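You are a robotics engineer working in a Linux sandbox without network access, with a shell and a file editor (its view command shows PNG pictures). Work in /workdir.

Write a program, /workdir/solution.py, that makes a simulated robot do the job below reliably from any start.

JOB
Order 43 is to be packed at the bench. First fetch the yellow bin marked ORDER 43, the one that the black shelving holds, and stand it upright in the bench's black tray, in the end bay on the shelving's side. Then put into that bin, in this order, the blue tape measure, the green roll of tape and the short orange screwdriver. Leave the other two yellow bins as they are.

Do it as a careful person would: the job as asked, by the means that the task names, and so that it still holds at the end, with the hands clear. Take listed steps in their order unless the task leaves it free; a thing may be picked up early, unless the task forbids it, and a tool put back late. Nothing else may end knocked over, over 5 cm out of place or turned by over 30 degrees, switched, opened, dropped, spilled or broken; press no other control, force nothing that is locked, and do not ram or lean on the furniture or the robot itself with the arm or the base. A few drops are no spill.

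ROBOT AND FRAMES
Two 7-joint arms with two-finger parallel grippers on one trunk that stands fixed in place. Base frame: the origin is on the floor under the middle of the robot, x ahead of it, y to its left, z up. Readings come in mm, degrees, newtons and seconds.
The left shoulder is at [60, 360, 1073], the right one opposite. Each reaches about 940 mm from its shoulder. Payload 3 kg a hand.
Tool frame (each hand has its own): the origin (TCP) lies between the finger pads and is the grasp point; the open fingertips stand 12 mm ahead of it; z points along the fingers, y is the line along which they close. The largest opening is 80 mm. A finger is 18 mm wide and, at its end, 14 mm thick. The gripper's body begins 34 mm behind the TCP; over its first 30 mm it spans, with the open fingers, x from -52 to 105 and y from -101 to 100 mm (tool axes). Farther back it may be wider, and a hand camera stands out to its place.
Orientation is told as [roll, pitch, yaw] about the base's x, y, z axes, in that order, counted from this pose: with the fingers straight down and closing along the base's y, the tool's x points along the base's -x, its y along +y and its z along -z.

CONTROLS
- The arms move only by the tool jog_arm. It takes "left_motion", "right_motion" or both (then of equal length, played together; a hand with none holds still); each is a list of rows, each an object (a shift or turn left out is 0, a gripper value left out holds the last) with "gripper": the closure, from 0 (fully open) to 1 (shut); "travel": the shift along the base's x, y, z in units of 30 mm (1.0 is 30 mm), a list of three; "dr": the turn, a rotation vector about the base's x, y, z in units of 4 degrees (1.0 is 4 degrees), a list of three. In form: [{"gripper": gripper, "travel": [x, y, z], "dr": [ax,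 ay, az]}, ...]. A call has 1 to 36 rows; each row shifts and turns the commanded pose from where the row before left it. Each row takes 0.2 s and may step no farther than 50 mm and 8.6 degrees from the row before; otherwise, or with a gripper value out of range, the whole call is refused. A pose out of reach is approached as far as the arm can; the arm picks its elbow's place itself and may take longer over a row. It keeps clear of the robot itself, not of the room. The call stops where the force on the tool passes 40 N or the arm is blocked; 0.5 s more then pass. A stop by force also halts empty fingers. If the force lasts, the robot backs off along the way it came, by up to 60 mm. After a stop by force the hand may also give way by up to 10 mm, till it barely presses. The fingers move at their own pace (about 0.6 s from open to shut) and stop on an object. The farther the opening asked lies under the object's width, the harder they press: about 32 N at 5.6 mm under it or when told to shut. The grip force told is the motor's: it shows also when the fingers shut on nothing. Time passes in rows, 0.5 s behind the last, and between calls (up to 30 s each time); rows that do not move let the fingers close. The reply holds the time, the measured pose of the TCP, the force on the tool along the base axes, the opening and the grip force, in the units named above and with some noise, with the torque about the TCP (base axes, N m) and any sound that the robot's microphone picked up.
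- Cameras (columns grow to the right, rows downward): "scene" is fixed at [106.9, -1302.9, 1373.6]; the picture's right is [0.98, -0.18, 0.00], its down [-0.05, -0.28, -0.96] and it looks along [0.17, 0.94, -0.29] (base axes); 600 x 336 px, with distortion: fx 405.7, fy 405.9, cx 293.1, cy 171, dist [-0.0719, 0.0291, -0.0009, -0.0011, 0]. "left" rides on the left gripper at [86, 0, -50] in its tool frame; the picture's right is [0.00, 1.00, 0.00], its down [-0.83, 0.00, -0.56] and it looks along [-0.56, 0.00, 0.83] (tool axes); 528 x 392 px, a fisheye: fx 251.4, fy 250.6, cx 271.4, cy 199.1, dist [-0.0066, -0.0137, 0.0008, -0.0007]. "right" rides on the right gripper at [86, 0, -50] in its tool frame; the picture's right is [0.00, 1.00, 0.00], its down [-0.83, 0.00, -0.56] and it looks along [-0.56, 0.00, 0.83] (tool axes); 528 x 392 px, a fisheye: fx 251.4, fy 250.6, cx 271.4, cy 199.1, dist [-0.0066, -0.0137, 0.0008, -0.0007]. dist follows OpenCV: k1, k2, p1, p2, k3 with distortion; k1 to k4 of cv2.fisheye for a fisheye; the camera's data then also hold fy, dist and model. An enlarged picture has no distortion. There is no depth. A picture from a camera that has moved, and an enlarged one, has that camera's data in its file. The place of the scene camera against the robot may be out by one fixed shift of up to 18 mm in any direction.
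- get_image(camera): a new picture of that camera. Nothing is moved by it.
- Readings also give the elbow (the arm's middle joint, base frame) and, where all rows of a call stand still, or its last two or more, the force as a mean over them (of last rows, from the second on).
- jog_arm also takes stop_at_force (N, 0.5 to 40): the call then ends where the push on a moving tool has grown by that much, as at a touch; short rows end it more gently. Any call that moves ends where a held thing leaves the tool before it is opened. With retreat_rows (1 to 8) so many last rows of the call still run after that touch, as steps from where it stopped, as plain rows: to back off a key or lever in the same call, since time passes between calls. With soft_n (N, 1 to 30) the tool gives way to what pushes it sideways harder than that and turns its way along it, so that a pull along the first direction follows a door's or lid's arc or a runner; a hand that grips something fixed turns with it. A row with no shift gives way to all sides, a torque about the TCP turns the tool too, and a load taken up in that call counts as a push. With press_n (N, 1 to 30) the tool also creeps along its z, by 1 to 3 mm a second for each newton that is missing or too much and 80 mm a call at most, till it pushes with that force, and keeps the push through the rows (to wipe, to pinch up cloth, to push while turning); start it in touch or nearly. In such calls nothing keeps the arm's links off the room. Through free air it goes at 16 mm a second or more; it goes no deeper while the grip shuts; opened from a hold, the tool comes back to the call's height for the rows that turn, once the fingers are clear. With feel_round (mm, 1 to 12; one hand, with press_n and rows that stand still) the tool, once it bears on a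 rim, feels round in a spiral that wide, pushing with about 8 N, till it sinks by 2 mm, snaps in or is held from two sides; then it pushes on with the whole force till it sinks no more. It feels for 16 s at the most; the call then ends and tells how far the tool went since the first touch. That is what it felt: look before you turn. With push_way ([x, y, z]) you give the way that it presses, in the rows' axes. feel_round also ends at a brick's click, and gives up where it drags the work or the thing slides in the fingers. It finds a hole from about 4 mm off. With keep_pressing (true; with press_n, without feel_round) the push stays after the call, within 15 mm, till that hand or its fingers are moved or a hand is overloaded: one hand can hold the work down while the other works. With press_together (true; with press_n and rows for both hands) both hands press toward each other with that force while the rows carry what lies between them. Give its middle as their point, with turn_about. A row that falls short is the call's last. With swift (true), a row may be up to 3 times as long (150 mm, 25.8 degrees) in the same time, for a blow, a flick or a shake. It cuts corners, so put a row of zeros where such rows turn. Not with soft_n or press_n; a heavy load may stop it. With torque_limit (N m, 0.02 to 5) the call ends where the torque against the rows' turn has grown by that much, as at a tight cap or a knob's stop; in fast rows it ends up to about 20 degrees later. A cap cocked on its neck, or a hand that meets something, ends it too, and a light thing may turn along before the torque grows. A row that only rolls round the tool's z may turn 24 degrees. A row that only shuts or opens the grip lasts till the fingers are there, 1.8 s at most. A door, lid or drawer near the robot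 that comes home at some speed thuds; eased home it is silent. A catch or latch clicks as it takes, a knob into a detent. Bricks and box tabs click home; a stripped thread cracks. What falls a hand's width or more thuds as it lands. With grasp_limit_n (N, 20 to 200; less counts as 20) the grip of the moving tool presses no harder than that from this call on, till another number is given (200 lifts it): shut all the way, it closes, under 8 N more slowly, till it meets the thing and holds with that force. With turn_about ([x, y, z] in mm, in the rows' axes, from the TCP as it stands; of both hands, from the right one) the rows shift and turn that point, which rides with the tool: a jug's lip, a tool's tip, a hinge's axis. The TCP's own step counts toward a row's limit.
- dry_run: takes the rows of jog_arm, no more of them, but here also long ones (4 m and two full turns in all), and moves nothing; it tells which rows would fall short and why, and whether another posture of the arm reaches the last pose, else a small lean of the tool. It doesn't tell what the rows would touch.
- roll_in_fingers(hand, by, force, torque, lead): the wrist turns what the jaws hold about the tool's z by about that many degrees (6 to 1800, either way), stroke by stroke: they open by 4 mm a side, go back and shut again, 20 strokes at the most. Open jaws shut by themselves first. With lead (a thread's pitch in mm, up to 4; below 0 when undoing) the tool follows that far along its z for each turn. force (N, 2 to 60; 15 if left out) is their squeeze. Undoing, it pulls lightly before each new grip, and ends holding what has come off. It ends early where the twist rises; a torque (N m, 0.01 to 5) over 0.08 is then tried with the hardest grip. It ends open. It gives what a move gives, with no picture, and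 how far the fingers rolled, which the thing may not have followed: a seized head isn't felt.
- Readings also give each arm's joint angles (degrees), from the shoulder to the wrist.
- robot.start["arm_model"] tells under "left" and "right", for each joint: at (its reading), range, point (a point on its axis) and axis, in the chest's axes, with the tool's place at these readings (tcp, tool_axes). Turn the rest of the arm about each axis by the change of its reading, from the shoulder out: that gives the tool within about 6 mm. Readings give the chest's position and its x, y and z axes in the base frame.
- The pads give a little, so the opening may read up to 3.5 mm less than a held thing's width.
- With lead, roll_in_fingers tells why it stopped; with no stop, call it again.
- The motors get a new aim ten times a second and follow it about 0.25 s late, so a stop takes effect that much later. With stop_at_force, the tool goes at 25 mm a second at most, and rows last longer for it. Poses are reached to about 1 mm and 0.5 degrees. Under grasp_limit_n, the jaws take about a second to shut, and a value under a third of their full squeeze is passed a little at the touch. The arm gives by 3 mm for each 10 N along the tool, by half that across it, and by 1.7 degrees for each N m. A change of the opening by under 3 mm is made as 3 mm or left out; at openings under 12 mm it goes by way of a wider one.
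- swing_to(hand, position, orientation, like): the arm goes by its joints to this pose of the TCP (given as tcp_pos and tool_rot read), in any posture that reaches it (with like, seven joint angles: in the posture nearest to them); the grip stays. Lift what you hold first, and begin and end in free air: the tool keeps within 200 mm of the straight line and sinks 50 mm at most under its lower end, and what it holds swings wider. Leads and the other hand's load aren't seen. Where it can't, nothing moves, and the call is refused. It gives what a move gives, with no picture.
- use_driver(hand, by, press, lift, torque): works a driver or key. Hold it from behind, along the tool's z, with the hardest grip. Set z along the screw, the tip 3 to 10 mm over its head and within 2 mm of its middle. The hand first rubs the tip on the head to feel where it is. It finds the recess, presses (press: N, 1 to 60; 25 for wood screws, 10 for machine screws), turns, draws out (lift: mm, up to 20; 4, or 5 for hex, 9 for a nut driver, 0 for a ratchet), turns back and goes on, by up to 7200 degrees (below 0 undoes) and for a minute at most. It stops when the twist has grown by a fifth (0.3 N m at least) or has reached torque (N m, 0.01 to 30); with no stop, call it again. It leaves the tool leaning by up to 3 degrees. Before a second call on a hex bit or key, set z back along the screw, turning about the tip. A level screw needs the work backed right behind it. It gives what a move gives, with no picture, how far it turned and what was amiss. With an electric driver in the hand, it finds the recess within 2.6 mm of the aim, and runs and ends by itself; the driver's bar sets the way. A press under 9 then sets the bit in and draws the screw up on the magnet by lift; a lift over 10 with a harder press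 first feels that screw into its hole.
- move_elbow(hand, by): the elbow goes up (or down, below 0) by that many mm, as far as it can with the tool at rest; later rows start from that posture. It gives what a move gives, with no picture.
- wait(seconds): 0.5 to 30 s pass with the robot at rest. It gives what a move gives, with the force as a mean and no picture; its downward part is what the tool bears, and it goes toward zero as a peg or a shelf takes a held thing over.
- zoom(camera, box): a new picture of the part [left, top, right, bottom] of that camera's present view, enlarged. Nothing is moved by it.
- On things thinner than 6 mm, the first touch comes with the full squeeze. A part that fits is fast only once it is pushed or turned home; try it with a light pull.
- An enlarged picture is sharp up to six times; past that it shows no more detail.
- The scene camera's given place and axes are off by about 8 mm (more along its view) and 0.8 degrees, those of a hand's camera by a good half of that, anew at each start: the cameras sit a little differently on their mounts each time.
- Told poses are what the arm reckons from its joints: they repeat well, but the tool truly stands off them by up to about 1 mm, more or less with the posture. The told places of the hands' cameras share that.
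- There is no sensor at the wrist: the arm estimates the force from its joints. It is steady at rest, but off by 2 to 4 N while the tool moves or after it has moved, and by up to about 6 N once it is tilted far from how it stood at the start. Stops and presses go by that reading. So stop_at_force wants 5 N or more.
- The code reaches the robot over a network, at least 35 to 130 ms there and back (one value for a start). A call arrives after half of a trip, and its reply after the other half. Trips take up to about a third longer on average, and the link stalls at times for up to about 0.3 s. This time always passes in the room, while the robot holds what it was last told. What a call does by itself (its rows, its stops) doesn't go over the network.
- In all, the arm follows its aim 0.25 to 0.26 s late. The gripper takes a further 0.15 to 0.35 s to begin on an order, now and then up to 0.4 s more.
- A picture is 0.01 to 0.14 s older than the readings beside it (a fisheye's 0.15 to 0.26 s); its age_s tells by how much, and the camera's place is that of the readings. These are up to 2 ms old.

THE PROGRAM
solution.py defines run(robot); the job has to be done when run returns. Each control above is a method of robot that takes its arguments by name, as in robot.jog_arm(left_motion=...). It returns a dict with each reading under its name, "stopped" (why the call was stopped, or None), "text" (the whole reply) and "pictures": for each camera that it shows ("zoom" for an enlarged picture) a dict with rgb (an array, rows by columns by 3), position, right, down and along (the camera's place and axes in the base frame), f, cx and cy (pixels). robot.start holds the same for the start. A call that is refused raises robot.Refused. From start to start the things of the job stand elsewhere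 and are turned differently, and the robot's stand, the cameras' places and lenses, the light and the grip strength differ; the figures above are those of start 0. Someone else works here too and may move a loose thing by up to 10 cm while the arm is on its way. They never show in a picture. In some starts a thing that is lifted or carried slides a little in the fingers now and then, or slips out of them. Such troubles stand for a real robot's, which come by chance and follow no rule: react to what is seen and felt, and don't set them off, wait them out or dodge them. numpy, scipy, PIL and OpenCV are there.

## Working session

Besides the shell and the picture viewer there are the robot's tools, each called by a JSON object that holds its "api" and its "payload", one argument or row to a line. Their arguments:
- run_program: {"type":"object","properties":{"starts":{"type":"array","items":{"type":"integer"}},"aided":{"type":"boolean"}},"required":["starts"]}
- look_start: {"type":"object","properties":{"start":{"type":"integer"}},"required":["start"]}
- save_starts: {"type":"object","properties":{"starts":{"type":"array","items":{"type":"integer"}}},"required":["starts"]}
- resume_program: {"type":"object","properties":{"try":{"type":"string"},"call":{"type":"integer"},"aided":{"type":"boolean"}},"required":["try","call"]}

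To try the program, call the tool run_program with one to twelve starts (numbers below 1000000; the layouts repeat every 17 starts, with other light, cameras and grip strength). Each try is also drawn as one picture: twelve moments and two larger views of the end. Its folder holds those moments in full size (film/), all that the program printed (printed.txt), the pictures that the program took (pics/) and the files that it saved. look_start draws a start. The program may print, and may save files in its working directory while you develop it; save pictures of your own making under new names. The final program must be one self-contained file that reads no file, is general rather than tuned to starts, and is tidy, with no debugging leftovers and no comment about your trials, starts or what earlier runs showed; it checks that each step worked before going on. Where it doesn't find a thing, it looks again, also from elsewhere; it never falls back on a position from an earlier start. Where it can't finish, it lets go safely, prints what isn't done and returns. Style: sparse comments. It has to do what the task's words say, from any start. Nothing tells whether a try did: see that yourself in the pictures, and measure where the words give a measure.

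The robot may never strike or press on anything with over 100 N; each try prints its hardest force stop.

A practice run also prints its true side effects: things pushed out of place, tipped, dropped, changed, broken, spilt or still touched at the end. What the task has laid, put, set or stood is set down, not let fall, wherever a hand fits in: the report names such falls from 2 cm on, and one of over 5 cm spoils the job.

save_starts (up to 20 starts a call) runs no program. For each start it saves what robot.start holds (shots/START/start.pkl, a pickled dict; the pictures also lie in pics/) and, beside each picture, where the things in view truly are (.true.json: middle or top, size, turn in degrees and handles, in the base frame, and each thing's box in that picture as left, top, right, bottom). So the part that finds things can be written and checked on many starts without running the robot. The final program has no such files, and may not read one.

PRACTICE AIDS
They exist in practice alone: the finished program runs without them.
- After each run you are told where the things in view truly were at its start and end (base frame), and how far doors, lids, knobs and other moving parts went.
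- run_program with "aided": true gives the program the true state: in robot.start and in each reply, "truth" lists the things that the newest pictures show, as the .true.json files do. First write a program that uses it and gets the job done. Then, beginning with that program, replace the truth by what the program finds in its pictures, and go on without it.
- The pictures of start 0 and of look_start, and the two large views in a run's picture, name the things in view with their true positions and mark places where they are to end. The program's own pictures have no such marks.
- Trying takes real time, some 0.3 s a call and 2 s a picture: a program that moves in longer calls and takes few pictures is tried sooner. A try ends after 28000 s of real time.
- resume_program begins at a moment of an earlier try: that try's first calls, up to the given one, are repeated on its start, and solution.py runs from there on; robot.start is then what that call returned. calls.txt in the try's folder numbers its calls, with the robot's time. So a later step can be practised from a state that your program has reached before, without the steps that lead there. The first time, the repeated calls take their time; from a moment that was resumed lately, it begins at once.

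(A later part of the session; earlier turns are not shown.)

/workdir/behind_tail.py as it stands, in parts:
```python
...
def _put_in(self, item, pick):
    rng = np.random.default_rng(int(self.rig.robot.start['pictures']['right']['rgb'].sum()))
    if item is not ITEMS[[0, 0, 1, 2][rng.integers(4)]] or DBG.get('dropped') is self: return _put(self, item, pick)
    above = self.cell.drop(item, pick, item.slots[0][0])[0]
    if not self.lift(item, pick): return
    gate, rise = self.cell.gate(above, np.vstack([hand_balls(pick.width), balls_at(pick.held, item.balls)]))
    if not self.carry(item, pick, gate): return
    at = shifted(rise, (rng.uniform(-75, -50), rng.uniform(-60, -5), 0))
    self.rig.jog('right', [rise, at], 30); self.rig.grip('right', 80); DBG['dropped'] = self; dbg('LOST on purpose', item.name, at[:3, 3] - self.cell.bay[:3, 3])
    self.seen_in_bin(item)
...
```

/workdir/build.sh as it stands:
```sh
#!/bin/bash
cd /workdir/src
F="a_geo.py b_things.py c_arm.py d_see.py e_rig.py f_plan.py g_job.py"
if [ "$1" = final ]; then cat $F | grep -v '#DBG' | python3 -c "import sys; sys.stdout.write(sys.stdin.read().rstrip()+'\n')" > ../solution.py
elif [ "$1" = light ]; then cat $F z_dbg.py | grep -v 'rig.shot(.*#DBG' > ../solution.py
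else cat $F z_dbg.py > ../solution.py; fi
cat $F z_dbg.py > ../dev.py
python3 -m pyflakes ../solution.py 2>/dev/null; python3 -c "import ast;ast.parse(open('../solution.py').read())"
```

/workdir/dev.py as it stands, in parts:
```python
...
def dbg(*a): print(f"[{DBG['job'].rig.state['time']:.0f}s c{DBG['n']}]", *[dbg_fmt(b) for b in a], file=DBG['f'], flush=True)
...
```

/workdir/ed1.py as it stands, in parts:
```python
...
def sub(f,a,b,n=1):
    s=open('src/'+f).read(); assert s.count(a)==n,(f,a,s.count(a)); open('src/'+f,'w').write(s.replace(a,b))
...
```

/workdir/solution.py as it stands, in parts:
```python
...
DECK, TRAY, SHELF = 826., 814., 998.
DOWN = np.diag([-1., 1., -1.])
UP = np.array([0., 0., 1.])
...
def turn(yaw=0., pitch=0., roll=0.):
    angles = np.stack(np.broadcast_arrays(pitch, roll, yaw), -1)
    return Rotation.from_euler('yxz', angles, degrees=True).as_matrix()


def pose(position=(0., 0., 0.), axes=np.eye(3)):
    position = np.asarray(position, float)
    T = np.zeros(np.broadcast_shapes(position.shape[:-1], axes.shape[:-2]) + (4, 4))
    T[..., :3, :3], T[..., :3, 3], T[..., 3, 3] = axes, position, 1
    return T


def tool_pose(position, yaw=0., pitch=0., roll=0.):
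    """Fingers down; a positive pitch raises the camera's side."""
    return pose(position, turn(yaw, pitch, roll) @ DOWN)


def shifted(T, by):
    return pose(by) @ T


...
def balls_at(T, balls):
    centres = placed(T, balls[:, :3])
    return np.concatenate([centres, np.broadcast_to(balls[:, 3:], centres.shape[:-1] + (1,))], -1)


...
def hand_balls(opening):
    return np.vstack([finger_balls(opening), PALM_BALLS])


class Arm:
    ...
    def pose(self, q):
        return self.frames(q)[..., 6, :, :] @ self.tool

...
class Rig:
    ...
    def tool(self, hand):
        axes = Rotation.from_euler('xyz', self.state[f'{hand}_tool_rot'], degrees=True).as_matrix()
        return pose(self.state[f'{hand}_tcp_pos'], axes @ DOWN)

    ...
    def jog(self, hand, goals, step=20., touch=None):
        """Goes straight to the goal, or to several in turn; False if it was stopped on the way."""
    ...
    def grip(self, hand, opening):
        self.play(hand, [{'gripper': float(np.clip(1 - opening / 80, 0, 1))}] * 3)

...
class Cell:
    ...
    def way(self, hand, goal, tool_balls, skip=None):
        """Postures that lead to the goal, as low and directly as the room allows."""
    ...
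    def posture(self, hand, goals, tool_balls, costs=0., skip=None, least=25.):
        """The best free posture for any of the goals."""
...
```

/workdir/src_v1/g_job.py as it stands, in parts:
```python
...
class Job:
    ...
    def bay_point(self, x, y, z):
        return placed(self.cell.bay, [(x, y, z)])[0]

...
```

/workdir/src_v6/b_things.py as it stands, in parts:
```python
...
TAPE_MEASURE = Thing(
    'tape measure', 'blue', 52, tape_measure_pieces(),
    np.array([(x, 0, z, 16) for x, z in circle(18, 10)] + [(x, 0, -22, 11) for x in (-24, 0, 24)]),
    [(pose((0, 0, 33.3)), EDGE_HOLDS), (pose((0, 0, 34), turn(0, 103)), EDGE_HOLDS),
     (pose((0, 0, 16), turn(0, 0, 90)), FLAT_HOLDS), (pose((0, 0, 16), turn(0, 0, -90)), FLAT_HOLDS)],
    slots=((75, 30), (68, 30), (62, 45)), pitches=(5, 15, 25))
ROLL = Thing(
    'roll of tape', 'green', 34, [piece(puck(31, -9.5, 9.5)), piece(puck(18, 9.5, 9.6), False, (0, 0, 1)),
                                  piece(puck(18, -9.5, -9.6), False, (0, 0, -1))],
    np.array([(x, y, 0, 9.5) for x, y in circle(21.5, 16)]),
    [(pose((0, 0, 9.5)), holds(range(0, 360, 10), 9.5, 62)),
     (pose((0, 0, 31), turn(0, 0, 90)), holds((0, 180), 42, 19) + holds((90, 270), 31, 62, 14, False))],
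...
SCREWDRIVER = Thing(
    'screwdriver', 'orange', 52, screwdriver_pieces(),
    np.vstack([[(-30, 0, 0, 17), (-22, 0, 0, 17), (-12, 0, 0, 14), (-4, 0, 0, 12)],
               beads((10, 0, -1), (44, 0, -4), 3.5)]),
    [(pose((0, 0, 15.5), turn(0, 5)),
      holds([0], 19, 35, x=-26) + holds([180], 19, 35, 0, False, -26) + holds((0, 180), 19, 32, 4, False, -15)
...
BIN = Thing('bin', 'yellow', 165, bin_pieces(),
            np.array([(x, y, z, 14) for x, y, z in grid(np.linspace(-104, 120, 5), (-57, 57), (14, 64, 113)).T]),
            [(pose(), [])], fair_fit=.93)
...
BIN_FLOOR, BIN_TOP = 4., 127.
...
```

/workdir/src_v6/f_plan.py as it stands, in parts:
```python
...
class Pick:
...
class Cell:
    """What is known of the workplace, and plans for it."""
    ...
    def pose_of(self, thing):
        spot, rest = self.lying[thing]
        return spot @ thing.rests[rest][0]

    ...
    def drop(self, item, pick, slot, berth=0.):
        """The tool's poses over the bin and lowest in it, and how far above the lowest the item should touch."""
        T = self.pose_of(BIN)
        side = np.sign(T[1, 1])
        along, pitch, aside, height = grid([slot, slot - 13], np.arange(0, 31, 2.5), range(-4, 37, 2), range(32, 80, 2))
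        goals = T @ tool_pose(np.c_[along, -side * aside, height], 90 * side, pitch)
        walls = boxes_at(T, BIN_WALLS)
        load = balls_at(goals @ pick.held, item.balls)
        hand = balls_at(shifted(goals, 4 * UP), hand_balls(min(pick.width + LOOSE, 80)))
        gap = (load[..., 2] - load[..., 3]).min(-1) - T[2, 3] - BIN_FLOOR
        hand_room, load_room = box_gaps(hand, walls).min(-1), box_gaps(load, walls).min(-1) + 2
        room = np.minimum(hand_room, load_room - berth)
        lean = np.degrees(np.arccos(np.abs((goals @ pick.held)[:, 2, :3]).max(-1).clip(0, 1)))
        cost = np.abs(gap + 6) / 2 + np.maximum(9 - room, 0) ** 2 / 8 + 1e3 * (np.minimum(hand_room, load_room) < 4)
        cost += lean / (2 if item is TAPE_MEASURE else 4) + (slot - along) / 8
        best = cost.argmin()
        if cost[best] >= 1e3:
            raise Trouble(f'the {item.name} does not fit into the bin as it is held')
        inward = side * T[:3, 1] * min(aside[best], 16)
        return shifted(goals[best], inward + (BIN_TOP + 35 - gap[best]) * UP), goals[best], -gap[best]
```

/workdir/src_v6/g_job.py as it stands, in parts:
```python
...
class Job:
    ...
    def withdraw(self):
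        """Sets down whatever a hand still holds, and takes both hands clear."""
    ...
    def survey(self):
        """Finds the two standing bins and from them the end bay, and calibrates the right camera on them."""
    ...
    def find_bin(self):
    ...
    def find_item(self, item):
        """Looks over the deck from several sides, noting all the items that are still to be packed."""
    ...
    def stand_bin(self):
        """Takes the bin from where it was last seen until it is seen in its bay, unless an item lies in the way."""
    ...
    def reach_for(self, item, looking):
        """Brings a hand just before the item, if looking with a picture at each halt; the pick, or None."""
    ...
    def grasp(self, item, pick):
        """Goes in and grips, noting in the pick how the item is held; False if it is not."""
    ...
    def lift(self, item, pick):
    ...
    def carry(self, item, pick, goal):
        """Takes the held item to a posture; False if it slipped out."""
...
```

```bash
cd /workdir; cat ed1.py; sed -n 257,264p solution.py; grep -n "slot" src/*.py | cut -c1-200; diff -rq src src_v6
```

```text
import re
def sub(f,a,b,n=1):
    s=open('src/'+f).read(); assert s.count(a)==n,(f,a,s.count(a)); open('src/'+f,'w').write(s.replace(a,b))
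if __name__=='__main__':
  sub('d_see.py',"'blue': (205, 245, 245, .38, .18, 14)","'blue': (216, 248, 248, .38, .18, 15)")
  sub('d_see.py','''def colour_mask(rgb, colour):''','''def white_balance(rgb):
    """The gains that make the picture's bright, nearly grey parts grey."""
    pixels = rgb.reshape(-1, 3) + 1.
    grey = pixels[(pixels.max(1) < 245) & (pixels.min(1) > .72 * pixels.max(1))]
    bright = grey[grey.sum(1) >= np.percentile(grey.sum(1), 85)]
    white = np.median(bright / bright.sum(1, keepdims=True), 0)
    return white.max() / white


def colour_mask(rgb, colour):''')
  sub('e_rig.py','''        self.mounts = {hand: np.zeros(6) for hand in OTHER}
''','''        self.gains = {hand: white_balance(robot.start['pictures'][hand]['rgb']) for hand in OTHER}
        self.mounts = {hand: np.zeros(6) for hand in OTHER}
''')
  sub('e_rig.py','''        return Shot(picture,''','''        picture = dict(picture, rgb=np.minimum(picture['rgb'] * self.gains[hand], 255))
        return Shot(picture,''')
  sub('z_dbg.py',"cv2.imencode('.png', pic['rgb'])","cv2.imencode('.png', np.uint8(np.round(pic['rgb'])))")
def finger_balls(opening):
    one = np.array([(-3, 7, 5, 7), (3, 7, 5, 7), (0, 10, -8, 10), (0, 12, -24, 11)]) + [0, opening / 2, 0, 0]
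    return np.vstack([one, one * [1, -1, 1, 1]])


def hand_balls(opening):
    return np.vstack([finger_balls(opening), PALM_BALLS])

src/b_things.py:12:    slots: tuple = ()   # to be tried in turn: a place along the bin, and how early it may touch there
src/b_things.py:80:    slots=((75, 30), (68, 30), (62, 45)), pitches=(5, 15, 25))
src/b_things.py:87:    slots=((-9, 9), (60, 45), (-9, 45), (25, 80)), seat=(-4, 0, 9), pitches=(-15, 10, 35))
src/b_things.py:95:    slots=((-9, 25), (60, 30), (-9, 45), (25, 80)), pitches=(-15, 10, 25))
src/f_plan.py:229:    def drop(self, item, pick, slot, berth=0.):
src/f_plan.py:233:        along, pitch, aside, height = grid([slot, slot - 13], np.arange(0, 31, 2.5), range(-4, 37, 2), range(32, 80, 2))
src/f_plan.py:243:        cost += lean / (2 if item is TAPE_MEASURE else 4) + (slot - along) / 8
src/g_job.py:376:        for slot, early in item.slots:
src/g_job.py:379:            above, goal, touch = cell.drop(item, pick, slot, berth)
src/g_job.py:399:        above = self.cell.drop(item, pick, item.slots[0][0])[0]
```

```bash
cd /workdir; python3 - <<'E'
from ed1 import sub
sub('b_things.py',"# to be tried in turn: a place along the bin, and how early it may touch there","# to be tried in turn: a place along the bin, a height to rest on, how early it may touch")
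sub('b_things.py',"slots=((75, 30), (68, 30), (62, 45))","slots=((75, 0, 30), (68, 0, 30), (62, 0, 45))")
sub('b_things.py',"slots=((-9, 9), (60, 45), (-9, 45), (25, 80))","slots=((-9, 0, 9), (66, 20, 25), (-9, 0, 45), (25, 0, 80))")
sub('b_things.py',"slots=((-9, 25), (60, 30), (-9, 45), (25, 80))","slots=((-9, 0, 25), (60, 0, 30), (-9, 0, 45), (25, 0, 80))")
sub('f_plan.py',"def drop(self, item, pick, slot, berth=0.):","def drop(self, item, pick, slot, base=0., berth=0.):")
sub('f_plan.py',"- T[2, 3] - BIN_FLOOR\n","- T[2, 3] - BIN_FLOOR - base\n")
sub('f_plan.py',"(BIN_TOP + 35 - gap[best]) * UP","(BIN_TOP + 35 - base - gap[best]) * UP")
sub('g_job.py',"for slot, early in item.slots:","for slot, base, early in item.slots:")
sub('g_job.py',"cell.drop(item, pick, slot, berth)","cell.drop(item, pick, slot, base, berth)")
E
./build.sh final; cp solution.py cand.py; cp final_v2.py solution.py
cat > t30.py <<'E'
import numpy as np, types
from cand import *
np.set_printoptions(precision=0, suppress=True, linewidth=200)
cell = Cell.__new__(Cell); cell.bay = pose((433,-306,0)); cell.lying={BIN:(pose((433,-306,TRAY),turn(180)),0)}
B = cell.pose_of(BIN)
def mk(item, rest, row, pitch):
    x,y,h,yaw,w,c,d = item.rests[rest][1][row]
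    g = tool_pose((x,y,h),yaw,pitch) @ pose(np.negative(item.seat))
    return Pick('right',None,g,np.linalg.inv(g)@item.rests[rest][0],w,True,0)
def show(item, rest, row, pitch, slot, base=0):
    p = mk(item,rest,row,pitch)
    try: above, goal, touch = cell.drop(item,p,slot,base)
    except Trouble as e: print(item.name, rest, pitch, slot, e); return
    G = np.linalg.inv(B)@goal; L = G@p.held
    a = Rotation.from_matrix(goal[:3,:3]@DOWN).as_euler('yxz',degrees=True)
    print(f'{item.name:13} rest {rest} pick pitch {pitch:3} slot {slot:3}/{base:2} tcp',G[:3,3],'pitch %.0f'%a[0],'item',L[:3,3],'touch %.0f'%touch, 'above %.0f'%(above[2,3]-TRAY))
    return G,p
for pitch in (5,15,25):
    show(TAPE_MEASURE,0,0,pitch,75); show(TAPE_MEASURE,2,0,pitch,75); show(TAPE_MEASURE,2,6,pitch,75)
for pitch in (-15,0,10,20,35):
    show(ROLL,0,0,pitch,-9); show(ROLL,0,0,pitch,60); show(ROLL,0,0,pitch,66,20)
for pitch in (0,10,20): show(ROLL,1,0,pitch,66,20)
for pitch in (-15,-5,10,25):
    show(SCREWDRIVER,0,0,pitch,-9); show(SCREWDRIVER,0,0,pitch,60)
E
python3 t30.py
```

```text
tape measure  rest 0 pick pitch   5 slot  75/ 0 tcp [75. 20. 48.] pitch 5 item [75. 20. 36.] touch 1 above 211
tape measure  rest 2 pick pitch   5 slot  75/ 0 tcp [62. 20. 46.] pitch 5 item [62. 20. 36.] touch -16 above 192
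tape measure  rest 2 pick pitch   5 slot  75/ 0 tcp [62. 14. 48.] pitch 5 item [62. 14. 38.] touch -18 above 192
tape measure  rest 0 pick pitch  15 slot  75/ 0 tcp [75. 20. 42.] pitch 15 item [75. 20. 30.] touch 7 above 211
tape measure  rest 2 pick pitch  15 slot  75/ 0 tcp [62. 16. 48.] pitch 15 item [62. 16. 38.] touch -18 above 192
tape measure  rest 2 pick pitch  15 slot  75/ 0 tcp [62. 16. 50.] pitch 15 item [62. 16. 40.] touch -20 above 192
tape measure  rest 0 pick pitch  25 slot  75/ 0 tcp [75. 22. 46.] pitch 18 item [75. 20. 34.] touch 6 above 214
tape measure  rest 2 pick pitch  25 slot  75/ 0 tcp [62. 22. 48.] pitch 22 item [62. 22. 38.] touch -17 above 193
tape measure  rest 2 pick pitch  25 slot  75/ 0 tcp [62. 22. 50.] pitch 22 item [62. 22. 40.] touch -19 above 193
roll of tape  rest 0 pick pitch -15 slot  -9/ 0 tcp [-9. 28. 38.] pitch 20 item [-9. 27. 28.] touch -2 above 198
roll of tape  rest 0 pick pitch -15 slot  60/ 0 tcp [60. 28. 42.] pitch 12 item [60. 26. 32.] touch -9 above 195
roll of tape  rest 0 pick pitch -15 slot  66/20 tcp [53. 26. 46.] pitch 8 item [53. 23. 37.] touch 5 above 193
roll of tape  rest 0 pick pitch   0 slot  -9/ 0 tcp [-9. 26. 38.] pitch 20 item [-9. 25. 28.] touch -7 above 193
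roll of tape  rest 0 pick pitch   0 slot  60/ 0 tcp [60. 24. 44.] pitch 12 item [60. 22. 34.] touch -16 above 190
roll of tape  rest 0 pick pitch   0 slot  66/20 tcp [53. 22. 44.] pitch 15 item [53. 20. 34.] touch 5 above 191
roll of tape  rest 0 pick pitch  10 slot  -9/ 0 tcp [-9. 26. 36.] pitch 20 item [-9. 25. 26.] touch -9 above 189
roll of tape  rest 0 pick pitch  10 slot  60/ 0 tcp [60. 24. 44.] pitch 12 item [60. 22. 34.] touch -20 above 186
roll of tape  rest 0 pick pitch  10 slot  66/20 tcp [53. 20. 42.] pitch 15 item [53. 18. 32.] touch 3 above 187
roll of tape  rest 0 pick pitch  20 slot  -9/ 0 tcp [-9. 26. 36.] pitch 20 item [-9. 25. 26.] touch -13 above 185
roll of tape  rest 0 pick pitch  20 slot  60/ 0 tcp [47. 24. 40.] pitch 18 item [47. 23. 30.] touch -16 above 186
roll of tape  rest 0 pick pitch  20 slot  66/20 tcp [53. 20. 42.] pitch 15 item [53. 18. 32.] touch 3 above 187
roll of tape  rest 0 pick pitch  35 slot  -9/ 0 tcp [-9. 26. 36.] pitch 20 item [-9. 25. 26.] touch -7 above 191
roll of tape  rest 0 pick pitch  35 slot  60/ 0 tcp [47. 24. 40.] pitch 18 item [47. 23. 30.] touch -10 above 192
roll of tape  rest 0 pick pitch  35 slot  66/20 tcp [53. 24. 44.] pitch 18 item [53. 23. 34.] touch 6 above 192
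roll of tape  rest 1 pick pitch   0 slot  66/20 tcp [66.  4. 68.] pitch 0 item [66.  0. 48.] touch 7 above 217
roll of tape  rest 1 pick pitch  10 slot  66/20 tcp [66. 12. 70.] pitch 10 item [66. 10. 49.] touch 6 above 218
roll of tape  rest 1 pick pitch  20 slot  66/20 tcp [66. 22. 70.] pitch 20 item [66. 21. 49.] touch 6 above 218
screwdriver   rest 0 pick pitch -15 slot  -9/ 0 tcp [-9. 24. 44.] pitch 12 item [-9.  3. 29.] touch 6 above 212
screwdriver   rest 0 pick pitch -15 slot  60/ 0 tcp [60. 30. 44.] pitch 12 item [60.  9. 29.] touch 6 above 212
screwdriver   rest 0 pick pitch  -5 slot  -9/ 0 tcp [-9. 30. 40.] pitch 18 item [-9.  7. 27.] touch 5 above 207
screwdriver   rest 0 pick pitch  -5 slot  60/ 0 tcp [47. 28. 42.] pitch 20 item [47.  6. 28.] touch 5 above 209
screwdriver   rest 0 pick pitch  10 slot  -9/ 0 tcp [-9. 34. 34.] pitch 25 item [-9. 10. 24.] touch 2 above 198
screwdriver   rest 0 pick pitch  10 slot  60/ 0 tcp [47. 32. 44.] pitch 27 item [47.  8. 33.] touch -5 above 201
screwdriver   rest 0 pick pitch  25 slot  -9/ 0 tcp [-9. 34. 34.] pitch 25 item [-9.  8. 30.] touch -11 above 185
screwdriver   rest 0 pick pitch  25 slot  60/ 0 tcp [47. 26. 40.] pitch 20 item [47. -0. 39.] touch -18 above 184
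```

```bash
cd /workdir; python3 - <<'E'
from ed1 import sub
sub('b_things.py',"(66, 20, 25)","(61, 20, 25)")
E
./build.sh final; cp solution.py cand.py; cp final_v2.py solution.py; sed -i 's/66,20/61,20/g' t30.py; python3 t30.py | grep '61/20'
cat > flat_tail.py <<'E'

def lay_flat(job, rng):
    rig, cell, item = job.rig, job.cell, TAPE_MEASURE
    try:
        if not (item in cell.lying or job.find_item(item)): return
        pick = job.reach_for(item, True)
        if not (pick and job.grasp(item, pick) and job.lift(item, pick)): return
        balls = np.vstack([hand_balls(80), balls_at(pick.held, item.balls)])
        for _ in range(80):
            place = cell.bay_point(rng.uniform(250, 330), rng.uniform(100, 260), rng.uniform(915, 935))
            goal = tool_pose(place, rng.uniform(-180, 180), 10, rng.choice([-1, 1]) * rng.uniform(50, 60))
            try:
                q = cell.posture(pick.hand, goal[None], balls, least=8); cell.way(pick.hand, q, balls); break
            except Trouble: continue
        if job.carry(item, pick, q): rig.grip(pick.hand, 80)
        rig.jog(pick.hand, shifted(rig.tool(pick.hand), 70 * UP))
        dbg('SCATTERED', item.name, goal[:3, 3])
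    except Trouble as e: dbg('scatter trouble', e)
    job.withdraw()
_work = Job.work
def _flat(self):
    if 'right' not in self.calibrated:
        self.survey(); self.find_bin(); self.stand_bin()
        lay_flat(self, np.random.default_rng(int(self.rig.robot.start['pictures']['right']['rgb'].sum())))
        dbg('PACKING')
    _work(self)
Job.work = _flat
E
./build.sh light; cat flat_tail.py >> solution.py; grep -n "DBG" src/g_job.py | cut -c1-170
```

```text
roll of tape  rest 0 pick pitch -15 slot  61/20 tcp [61. 26. 46.] pitch 8 item [61. 23. 37.] touch 5 above 193
roll of tape  rest 0 pick pitch   0 slot  61/20 tcp [61. 26. 42.] pitch 12 item [61. 24. 32.] touch 6 above 190
roll of tape  rest 0 pick pitch  10 slot  61/20 tcp [61. 26. 42.] pitch 12 item [61. 24. 32.] touch 2 above 186
roll of tape  rest 0 pick pitch  20 slot  61/20 tcp [61. 20. 42.] pitch 15 item [61. 18. 32.] touch 3 above 187
roll of tape  rest 0 pick pitch  35 slot  61/20 tcp [61. 24. 44.] pitch 18 item [61. 23. 34.] touch 6 above 192
roll of tape  rest 1 pick pitch   0 slot  61/20 tcp [61.  4. 68.] pitch 0 item [61.  0. 48.] touch 7 above 217
roll of tape  rest 1 pick pitch  10 slot  61/20 tcp [61. 12. 70.] pitch 10 item [61. 10. 49.] touch 6 above 218
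roll of tape  rest 1 pick pitch  20 slot  61/20 tcp [61. 22. 70.] pitch 20 item [61. 21. 49.] touch 6 above 218
56:        dbg('lowered', hand, 'above goal', (self.rig.tool(hand) - goal)[:3, 3], 'expected', touch_height)  #DBG
92:            dbg('pair', spot[:3, 3], heading(spot), fit)  #DBG
101:        dbg('bay', cell.bay[:3, 3], [(T[:3, 3], heading(T)) for T in cell.other_bins])  #DBG
108:        for shot in shots: dbg_shot('cal', shot, self)  #DBG
111:        dbg('mount', hand, mount, fit)  #DBG
120:        dbg_seen(BIN, shot, spot, 0, fit, self)  #DBG
150:        dbg_seen(item, shot, spot, rest, fit, self)  #DBG
178:            dbg('in bin', item.name, len(coloured), hidden)  #DBG
198:            dbg('bin grasp', wall[index], lean[index], dbg_angles(grasp))  #DBG
212:            dbg('bin grip', rig.opening('right'), rig.state['right_grasp_force'])  #DBG
215:                dbg_shot('bin_lifted', rig.shot('right'), self)  #DBG
218:        dbg('bin grasp failed', rig.opening('right'))  #DBG
239:        dbg_shot('bin_above', rig.shot('right'), self)  #DBG
241:        if not self.holds_bin(): dbg('bin lost', rig.opening('right'))  #DBG
273:        dbg('MAKE ROOM')  #DBG
288:            dbg('pick', item.name, hand, pick.direct, 'cost', pick.cost, pick.grasp[:3, 3], dbg_angles(pick.grasp), pick.hover)  #DBG
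312:            dbg_shot('at ' + item.name, rig.shot(hand), self)  #DBG
314:            dbg('grip', rig.opening(hand), rig.state[hand + '_grasp_force'])  #DBG
321:        dbg('grasp failed', rig.opening(hand))  #DBG
333:            dbg('LOST', self.rig.tool(pick.hand)[:3, 3])  #DBG
343:        dbg_shot('lifted ' + item.name, self.rig.shot(pick.hand), self)  #DBG
360:        dbg('handover', goal[:3, 3], dbg_angles(goal))  #DBG
364:                dbg_shot('over ' + item.name, rig.shot(hand), self)  #DBG
378:            dbg_shot('above ' + item.name, rig.shot('right'), self)  #DBG
380:            dbg('drop', placed(np.linalg.inv(cell.pose_of(BIN)), goal[None, :3, 3]), dbg_angles(goal), touch)  #DBG
387:                dbg_shot('down ' + item.name, rig.shot('right'), self)  #DBG
389:                dbg_shot('let ' + item.name, rig.shot('right'), self)  #DBG
403:        dbg('gate', self.rig.arms['right'].pose(gate)[:3, 3] - self.cell.bay[:3, 3], gate)  #DBG
407:        dbg('above', self.rig.joints('right'))  #DBG
419:                dbg('looking', looking)  #DBG
451:    dbg_start(job)  #DBG
458:            if not isinstance(trouble, Trouble): import traceback; traceback.print_exc()  #DBG
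463:    dbg_end()  #DBG
```

{"api": "run_program", "payload": {
  "starts": [334,335,336,337,338,339,340,341],
  "aided": true
}}

```text
start 334: the program ran to its end; ended at 377 s after 201 calls; force stops 0; side effects: none; picture: runs/059_start334/film.png
truly, at the start (base frame, mm): parts bin middle [120.0, -833.0, 1061.0], turned -179.0 degrees; right tray bay top [433.0, -306.0, 814.0], turned -90.0 degrees; tape measure middle [728.0, -198.0, 859.0], turned -177.0 degrees; yellow bin top [120.0, -819.0, 1002.0], turned -179.0 degrees; insulating tape middle [692.0, 29.0, 835.0], turned 5.0 degrees; stubby screwdriver middle [861.0, 45.0, 842.0], turned 141.0 degrees
truly, at the end (base frame, mm): parts bin middle [432.0, -307.0, 877.0], turned 90.0 degrees; right tray bay top [433.0, -306.0, 814.0], turned -90.0 degrees; tape measure middle [357.0, -328.0, 851.0], turned 91.0 degrees; yellow bin top [446.0, -307.0, 818.0], turned 90.0 degrees; insulating tape middle [441.0, -332.0, 827.0], turned -43.0 degrees; stubby screwdriver middle [441.0, -315.0, 853.0], turned 89.0 degrees
truly, parts that move: tare key slides from 0 (shut) to 2 (open) mm: -0 at the start, -0 to -0 on the way, -0 at the end; clamp lever turns from 0 (shut) to 75 (open) degrees: 0 at the start, 0 to 0 on the way, 0 at the end; tablet holder slides from 0 (shut) to 60 (open) mm: -0 at the start, -0 to -0 on the way, -0 at the end
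Order 43 is packed.

start 335: the program ran to its end; ended at 337 s after 179 calls; force stops 0; side effects: none; picture: runs/059_start335/film.png
truly, at the start (base frame, mm): parts bin middle [120.0, -833.0, 1061.0], turned -179.0 degrees; right tray bay top [433.0, -306.0, 814.0], turned -90.0 degrees; tape measure middle [856.0, -219.0, 859.0], turned 92.0 degrees; yellow bin top [120.0, -819.0, 1002.0], turned -179.0 degrees; insulating tape middle [867.0, 23.0, 835.0], turned -178.0 degrees; stubby screwdriver middle [697.0, -58.0, 842.0], turned 60.0 degrees
truly, at the end (base frame, mm): parts bin middle [433.0, -306.0, 877.0], turned 90.0 degrees; right tray bay top [433.0, -306.0, 814.0], turned -90.0 degrees; tape measure middle [359.0, -330.0, 851.0], turned 90.0 degrees; yellow bin top [446.0, -306.0, 818.0], turned 90.0 degrees; insulating tape middle [442.0, -334.0, 827.0], turned -104.0 degrees; stubby screwdriver middle [441.0, -318.0, 853.0], turned 92.0 degrees; tare key middle [272.0, 550.0, 869.0], slid to -0.0 (shut 0.0, open 2.0)
truly, parts that move: tare key slides from 0 (shut) to 2 (open) mm: -0 at the start, -0 to -0 on the way, -0 at the end; clamp lever turns from 0 (shut) to 75 (open) degrees: 0 at the start, 0 to 0 on the way, 0 at the end; tablet holder slides from 0 (shut) to 60 (open) mm: -0 at the start, -0 to -0 on the way, -0 at the end
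Order 43 is packed.

start 336: the program ran to its end; ended at 424 s after 230 calls; force stops 0; side effects: none; picture: runs/059_start336/film.png
truly, at the start (base frame, mm): parts bin middle [120.0, -783.0, 1061.0], turned -179.0 degrees; right tray bay top [433.0, -256.0, 814.0], turned -90.0 degrees; tape measure middle [709.0, -161.0, 859.0], turned 28.0 degrees; insulating tape middle [839.0, 179.0, 835.0], turned 117.0 degrees; stubby screwdriver middle [898.0, 23.0, 842.0], turned 156.0 degrees
truly, at the end (base frame, mm): parts bin middle [433.0, -257.0, 877.0], turned 90.0 degrees; right tray bay top [433.0, -256.0, 814.0], turned -90.0 degrees; tape measure middle [359.0, -280.0, 851.0], turned 90.0 degrees; yellow bin top [447.0, -257.0, 818.0], turned 90.0 degrees; insulating tape middle [441.0, -282.0, 827.0], turned -10.0 degrees; stubby screwdriver middle [441.0, -269.0, 849.0], turned 91.0 degrees
truly, parts that move: clamp lever turns from 0 (shut) to 75 (open) degrees: 0 at the start, 0 to 0 on the way, 0 at the end; tablet holder slides from 0 (shut) to 60 (open) mm: -0 at the start, -0 to -0 on the way, -0 at the end; remote power key slides from 0 (shut) to 2 (open) mm: -0 at the start, -0 to -0 on the way, -0 at the end
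Order 43 is packed.

start 337: the program ran to its end; ended at 308 s after 165 calls; force stops 0; side effects: none; picture: runs/059_start337/film.png
truly, at the start (base frame, mm): parts bin middle [120.0, -833.0, 1061.0], turned -179.0 degrees; right tray bay top [433.0, -306.0, 814.0], turned -90.0 degrees; tape measure middle [755.0, -7.0, 859.0], turned 28.0 degrees; yellow bin top [120.0, -819.0, 1002.0], turned -179.0 degrees; insulating tape middle [868.0, -71.0, 835.0], turned -98.0 degrees; stubby screwdriver middle [747.0, -80.0, 842.0], turned -6.0 degrees
truly, at the end (base frame, mm): parts bin middle [434.0, -303.0, 877.0], turned 90.0 degrees; right tray bay top [433.0, -306.0, 814.0], turned -90.0 degrees; tape measure middle [360.0, -324.0, 851.0], turned 90.0 degrees; yellow bin top [447.0, -303.0, 818.0], turned 90.0 degrees; insulating tape middle [444.0, -326.0, 827.0], turned 164.0 degrees; stubby screwdriver middle [445.0, -313.0, 849.0], turned 88.0 degrees; tare key middle [273.0, 550.0, 869.0], slid to -0.0 (shut 0.0, open 2.0)
truly, parts that move: tare key slides from 0 (shut) to 2 (open) mm: -0 at the start, -0 to -0 on the way, -0 at the end; clamp lever turns from 0 (shut) to 75 (open) degrees: 0 at the start, 0 to 0 on the way, 0 at the end; tablet holder slides from 0 (shut) to 60 (open) mm: -0 at the start, -0 to -0 on the way, -0 at the end
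Order 43 is packed.

start 338: the program ran to its end; ended at 369 s after 191 calls; force stops 0; side effects: none; picture: runs/059_start338/film.png
truly, at the start (base frame, mm): parts bin middle [120.0, -833.0, 1061.0], turned -179.0 degrees; right tray bay top [433.0, -306.0, 814.0], turned -90.0 degrees; tape measure middle [631.0, -190.0, 861.0], turned -148.0 degrees; yellow bin top [120.0, -819.0, 1002.0], turned -179.0 degrees; insulating tape middle [677.0, -27.0, 835.0], turned -33.0 degrees; stubby screwdriver middle [863.0, -83.0, 842.0], turned 120.0 degrees
truly, at the end (base frame, mm): parts bin middle [432.0, -305.0, 877.0], turned 90.0 degrees; right tray bay top [433.0, -306.0, 814.0], turned -90.0 degrees; tape measure middle [357.0, -329.0, 851.0], turned 90.0 degrees; yellow bin top [446.0, -305.0, 818.0], turned 90.0 degrees; insulating tape middle [441.0, -331.0, 827.0], turned -72.0 degrees; stubby screwdriver middle [439.0, -313.0, 854.0], turned 90.0 degrees; tare key middle [273.0, 550.0, 869.0], slid to -0.0 (shut 0.0, open 2.0)
truly, parts that move: tare key slides from 0 (shut) to 2 (open) mm: -0 at the start, -0 to -0 on the way, -0 at the end; clamp lever turns from 0 (shut) to 75 (open) degrees: 0 at the start, 0 to 0 on the way, 0 at the end; tablet holder slides from 0 (shut) to 60 (open) mm: -0 at the start, -0 to -0 on the way, -0 at the end
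Order 43 is packed.

start 339: the program ran to its end; ended at 401 s after 221 calls; force stops 0; side effects: none; picture: runs/059_start339/film.png
truly, at the start (base frame, mm): parts bin middle [170.0, -783.0, 1061.0], turned -179.0 degrees; right tray bay top [483.0, -256.0, 814.0], turned -90.0 degrees; tape measure middle [687.0, -150.0, 859.0], turned 103.0 degrees; insulating tape middle [882.0, 179.0, 835.0], turned 3.0 degrees; stubby screwdriver middle [681.0, -3.0, 842.0], turned 98.0 degrees
truly, at the end (base frame, mm): parts bin middle [482.0, -256.0, 877.0], turned 90.0 degrees; right tray bay top [483.0, -256.0, 814.0], turned -90.0 degrees; tape measure middle [406.0, -279.0, 851.0], turned 90.0 degrees; yellow bin top [495.0, -256.0, 818.0], turned 90.0 degrees; insulating tape middle [489.0, -283.0, 827.0], turned -90.0 degrees; stubby screwdriver middle [490.0, -267.0, 853.0], turned 89.0 degrees
truly, parts that move: clamp lever turns from 0 (shut) to 75 (open) degrees: 0 at the start, 0 to 0 on the way, 0 at the end; tablet holder slides from 0 (shut) to 60 (open) mm: -0 at the start, -0 to -0 on the way, -0 at the end
Order 43 is packed.

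start 340: the program ran to its end; ended at 428 s after 233 calls; force stops 0; side effects: none; picture: runs/059_start340/film.png
truly, at the start (base frame, mm): parts bin middle [170.0, -783.0, 1061.0], turned -179.0 degrees; right tray bay top [483.0, -256.0, 814.0], turned -90.0 degrees; tape measure middle [889.0, -117.0, 859.0], turned 85.0 degrees; yellow bin top [170.0, -769.0, 1002.0], turned -179.0 degrees; insulating tape middle [837.0, 17.0, 835.0], turned -8.0 degrees; stubby screwdriver middle [721.0, 172.0, 842.0], turned -127.0 degrees
truly, at the end (base frame, mm): parts bin middle [485.0, -254.0, 877.0], turned 90.0 degrees; right tray bay top [483.0, -256.0, 814.0], turned -90.0 degrees; tape measure middle [412.0, -276.0, 851.0], turned 90.0 degrees; yellow bin top [498.0, -254.0, 818.0], turned 90.0 degrees; insulating tape middle [495.0, -279.0, 827.0], turned -120.0 degrees; stubby screwdriver middle [495.0, -260.0, 853.0], turned 89.0 degrees
truly, parts that move: clamp lever turns from 0 (shut) to 75 (open) degrees: 0 at the start, 0 to 0 on the way, 0 at the end; tablet holder slides from 0 (shut) to 60 (open) mm: -0 at the start, -0 to -0 on the way, -0 at the end; remote power key slides from 0 (shut) to 2 (open) mm: -0 at the start, -0 to -0 on the way, -0 at the end
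Order 43 is packed.

start 341: the program ran to its end; ended at 332 s after 176 calls; force stops 0; side effects: none; picture: runs/059_start341/film.png
truly, at the start (base frame, mm): parts bin middle [170.0, -783.0, 1061.0], turned -179.0 degrees; right tray bay top [483.0, -256.0, 814.0], turned -90.0 degrees; tape measure middle [906.0, -148.0, 859.0], turned 177.0 degrees; insulating tape middle [816.0, -205.0, 835.0], turned 103.0 degrees; stubby screwdriver middle [730.0, -87.0, 842.0], turned -109.0 degrees
truly, at the end (base frame, mm): parts bin middle [482.0, -258.0, 877.0], turned 89.0 degrees; right tray bay top [483.0, -256.0, 814.0], turned -90.0 degrees; tape measure middle [421.0, -276.0, 834.0], turned 176.0 degrees; yellow bin top [495.0, -258.0, 818.0], turned 89.0 degrees; insulating tape middle [411.0, -280.0, 859.0], turned -131.0 degrees; stubby screwdriver middle [490.0, -267.0, 834.0], turned 90.0 degrees
truly, parts that move: clamp lever turns from 0 (shut) to 75 (open) degrees: 0 at the start, 0 to 0 on the way, 0 at the end; tablet holder slides from 0 (shut) to 60 (open) mm: -0 at the start, -0 to -0 on the way, -0 at the end; tablet power key slides from 0 (shut) to 2 (open) mm: -0 at the start, -0 to -0 on the way, -0 at the end
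Order 43 is packed.
```

```bash
cd /workdir; for d in runs/059_*; do echo == $d; grep -E "SCATT|scatter|seen tape|drop|lowered|LOST|TOUCH" $d/dbg.txt | sed -n '/SCATT\|scatter/,$p' | cut -c1-140 | head -9; done | head -90
```

```text
== runs/059_start334
[133s c71] SCATTERED tape measure [ 751.7 -126.3  916.7]
[150s c81] seen tape measure [ 744.8 -114.2  826. ] -14.3 rest 0 fit 0.51 err [ 1.8 -0.2] 1.7 tilt 1
[158s c84] seen tape measure [ 743.8 -113.1  826. ] -15.9 rest 0 fit 0.68 err [0.8 0.9] 0.1 tilt 1
[166s c87] seen tape measure [ 743.3 -114.   826. ] -15.8 rest 0 fit 0.70 err [ 0.3 -0. ] 0.2 tilt 1
[170s c90] seen tape measure [ 743.6 -114.3  826. ] -16.1 rest 0 fit 0.66 err [ 0.6 -0.3] -0.1 tilt 1
[191s c99] drop [[75. 20. 44.]] [90.3 10.  -0. ] 4.82
[199s c103] >> jog_arm stopped in row 15 (right hand): TOUCH; 
[203s c103] lowered right above goal [0.3 0.3 5.4] expected 4.82
[239s c125] drop [[-9. 26. 36.]] [90.2 20.   0. ] -8.94
== runs/059_start335
[134s c70] SCATTERED tape measure [ 709.7 -106.9  926.8]
[150s c80] seen tape measure [ 723.  -149.6  826. ] -84.9 rest 0 fit 0.83 err [ 1.  -0.6] 0.1 tilt 1
[157s c84] seen tape measure [ 721.1 -150.3  826. ] -84.7 rest 0 fit 0.74 err [-0.9 -1.3] 0.3 tilt 1
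[162s c87] seen tape measure [ 721.3 -150.   826. ] -85.2 rest 0 fit 0.62 err [-0.7 -1. ] -0.2 tilt 1
[185s c97] drop [[75. 20. 42.]] [90.5 15.   0. ] 6.82
[194s c101] >> jog_arm stopped in row 16 (right hand): TOUCH; 
[197s c101] lowered right above goal [ 0.1 -0.5  6.5] expected 6.82
[230s c120] LOST [785.1 -98.1 892.4]
[265s c140] drop [[-9. 26. 38.]] [90.5 20.   0. ] -9.13
== runs/059_start336
[122s c66] SCATTERED tape measure [686.1 -32.2 917.3]
[138s c76] seen tape measure [701.2  -0.5 826. ] -31.1 rest 0 fit 0.79 err [ 0.2 -0.5] -1.1 tilt 1
[144s c79] seen tape measure [701.5  -1.4 826. ] -30.9 rest 0 fit 0.76 err [ 0.5 -1.4] -0.9 tilt 1
[148s c82] seen tape measure [701.7  -1.5 826. ] -30.6 rest 0 fit 0.74 err [ 0.7 -1.5] -0.6 tilt 1
[170s c91] drop [[75. 20. 44.]] [89.9 10.   0. ] 4.82
[179s c95] >> jog_arm stopped in row 16 (right hand): TOUCH; 
[183s c95] lowered right above goal [0.5 0.4 5.4] expected 4.82
[251s c138] lowered left above goal [ 1.  -0.3  3.3] expected 4
[290s c161] drop [[-9. 26. 36.]] [89.9 20.   0. ] -10.82
== runs/059_start337
[133s c72] SCATTERED tape measure [ 762.1 -188.1  917.8]
[148s c82] seen tape measure [ 782.9 -180.5  826. ] 139.1 rest 0 fit 0.64 err [-0.1  0.5] -2.9 tilt 1
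[158s c86] seen tape measure [ 781.1 -178.3  826. ] 141.8 rest 0 fit 0.74 err [-1.9  2.7] -0.2 tilt 1
[162s c89] seen tape measure [ 781.3 -178.8  826. ] 141.8 rest 0 fit 0.74 err [-1.7  2.2] -0.2 tilt 1
[181s c98] drop [[75. 22. 46.]] [90.3 17.5  0. ] 5.54
[190s c102] >> jog_arm stopped in row 15 (right hand): TOUCH; 
[194s c102] lowered right above goal [ 0.4 -0.2  6.8] expected 5.54
[232s c125] drop [[-9. 26. 36.]] [90.1 20.   0. ] -12.67
[242s c129] >> jog_arm stopped in row 14 (right hand): TOUCH; 
== runs/059_start338
[125s c67] SCATTERED tape measure [ 741.9 -205.1  917.1]
[141s c77] seen tape measure [ 772.1 -201.2  826. ] -138.2 rest 0 fit 0.83 err [-0.9  0.8] -0.2 tilt 1
[158s c82] seen tape measure [ 770.9 -202.1  826. ] -138.5 rest 0 fit 0.66 err [-2.1 -0.1] -0.5 tilt 1
[165s c85] seen tape measure [ 771.2 -202.1  826. ] -139.5 rest 0 fit 0.68 err [-1.8 -0.1] -1.5 tilt 1
[183s c93] >> jog_arm stopped in row 16 (right hand): TOUCH; 
[186s c93] lowered right above goal [ 0.1 -0.8  3.7] expected 4
[193s c98] seen tape measure [ 742.  -155.2  826. ] -168.1 rest 0 fit 0.67 err [-2.  -0.2] 0.9 tilt 1
[196s c101] seen tape measure [ 742.2 -155.1  826. ] -168.4 rest 0 fit 0.69 err [-1.8 -0.1] 0.6 tilt 1
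[215s c110] drop [[75. 22. 44.]] [90.  17.5  0. ] 5.71
== runs/059_start339
[126s c67] SCATTERED tape measure [745.2 -83.6 929.5]
[142s c77] seen tape measure [780.2 -75.8 826. ] -116.1 rest 0 fit 0.85 err [-1.8  1.2] -0.1 tilt 1
[150s c81] seen tape measure [781.2 -77.  826. ] -115.7 rest 0 fit 0.78 err [-0.8  0. ] 0.3 tilt 1
[154s c84] seen tape measure [781.6 -76.8 826. ] -116.0 rest 0 fit 0.76 err [-0.4  0.2] 0.0 tilt 1
[176s c94] drop [[75. 22. 44.]] [89.7 17.5  0. ] 5.71
[186s c98] >> jog_arm stopped in row 18 (right hand): TOUCH; 
[190s c98] lowered right above goal [ 0.4 -0.6  5.4] expected 5.71
[251s c135] lowered left above goal [ 1.1 -0.6  2.9] expected 4
[300s c166] drop [[-9. 26. 36.]] [89.6 20.   0. ] -8.97
== runs/059_start340
[146s c74] SCATTERED tape measure [ 769.  -152.1  916.5]
[163s c84] seen tape measure [ 763.4 -113.8  826. ] -7.9 rest 0 fit 0.59 err [ 2.4 -0.8] -1.9 tilt 0
[168s c87] seen tape measure [ 763.4 -113.1  826. ] -6.8 rest 0 fit 0.60 err [ 2.4 -0.1] -0.8 tilt 0
[172s c90] seen tape measure [ 763.9 -113.2  826. ] -7.1 rest 0 fit 0.59 err [ 2.9 -0.2] -1.1 tilt 0
[191s c100] drop [[75. 20. 48.]] [90.2  5.   0. ] 0.82
[200s c104] >> jog_arm stopped in row 14 (right hand): TOUCH; 
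[204s c104] lowered right above goal [ 0.8 -0.4  1.7] expected 0.82
[242s c127] drop [[-9. 26. 36.]] [90.1 20.   0. ] -10.81
[254s c131] lowered right above goal [-0.1  0.1  2.3] expected -10.81
== runs/059_start341
[134s c71] SCATTERED tape measure [ 800.2 -110.3  915.6]
[152s c81] seen tape measure [ 881.8 -118.3  826. ] -101.4 rest 3 fit 0.83 err [-1.2 -2.3] -3.4 tilt 90
[162s c86] seen tape measure [ 883.6 -118.   826. ] -98.9 rest 3 fit 0.86 err [ 0.6 -2. ] -0.9 tilt 90
[166s c89] seen tape measure [ 883.8 -117.8  826. ] -98.3 rest 3 fit 0.88 err [ 0.8 -1.8] -0.3 tilt 90
[185s c98] drop [[62. 22. 50.]] [89.5 22.5  0. ] -19.26
[197s c102] lowered right above goal [0.4 0.2 0.2] expected -19.26
[235s c125] drop [[-9. 26. 38.]] [89.3 20.   0. ] -5.62
[244s c129] >> jog_arm stopped in row 7 (right hand): TOUCH; 
[246s c129] lowered right above goal [ 0.1 -0.3 12.4] expected -5.62
```

```bash
cd /workdir; python3 - <<'E'
s=open('flat_tail.py').read()
s=s.replace("rng.uniform(915, 935)","rng.uniform(925, 965)").replace("rng.uniform(50, 60)","rng.uniform(68, 88)")
s=s.replace("""        lay_flat(self, np.random.default_rng(int(self.rig.robot.start['pictures']['right']['rgb'].sum())))
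""","""        rng = np.random.default_rng(int(self.rig.robot.start['pictures']['right']['rgb'].sum()))
        for _ in range(4):
            lay_flat(self, rng)
            if not self.find_item(TAPE_MEASURE) or self.cell.lying[TAPE_MEASURE][1] >= 2: break
""")
open('flat_tail.py','w').write(s)
E
./build.sh light; cat flat_tail.py >> solution.py
```

```text
(no output)
```

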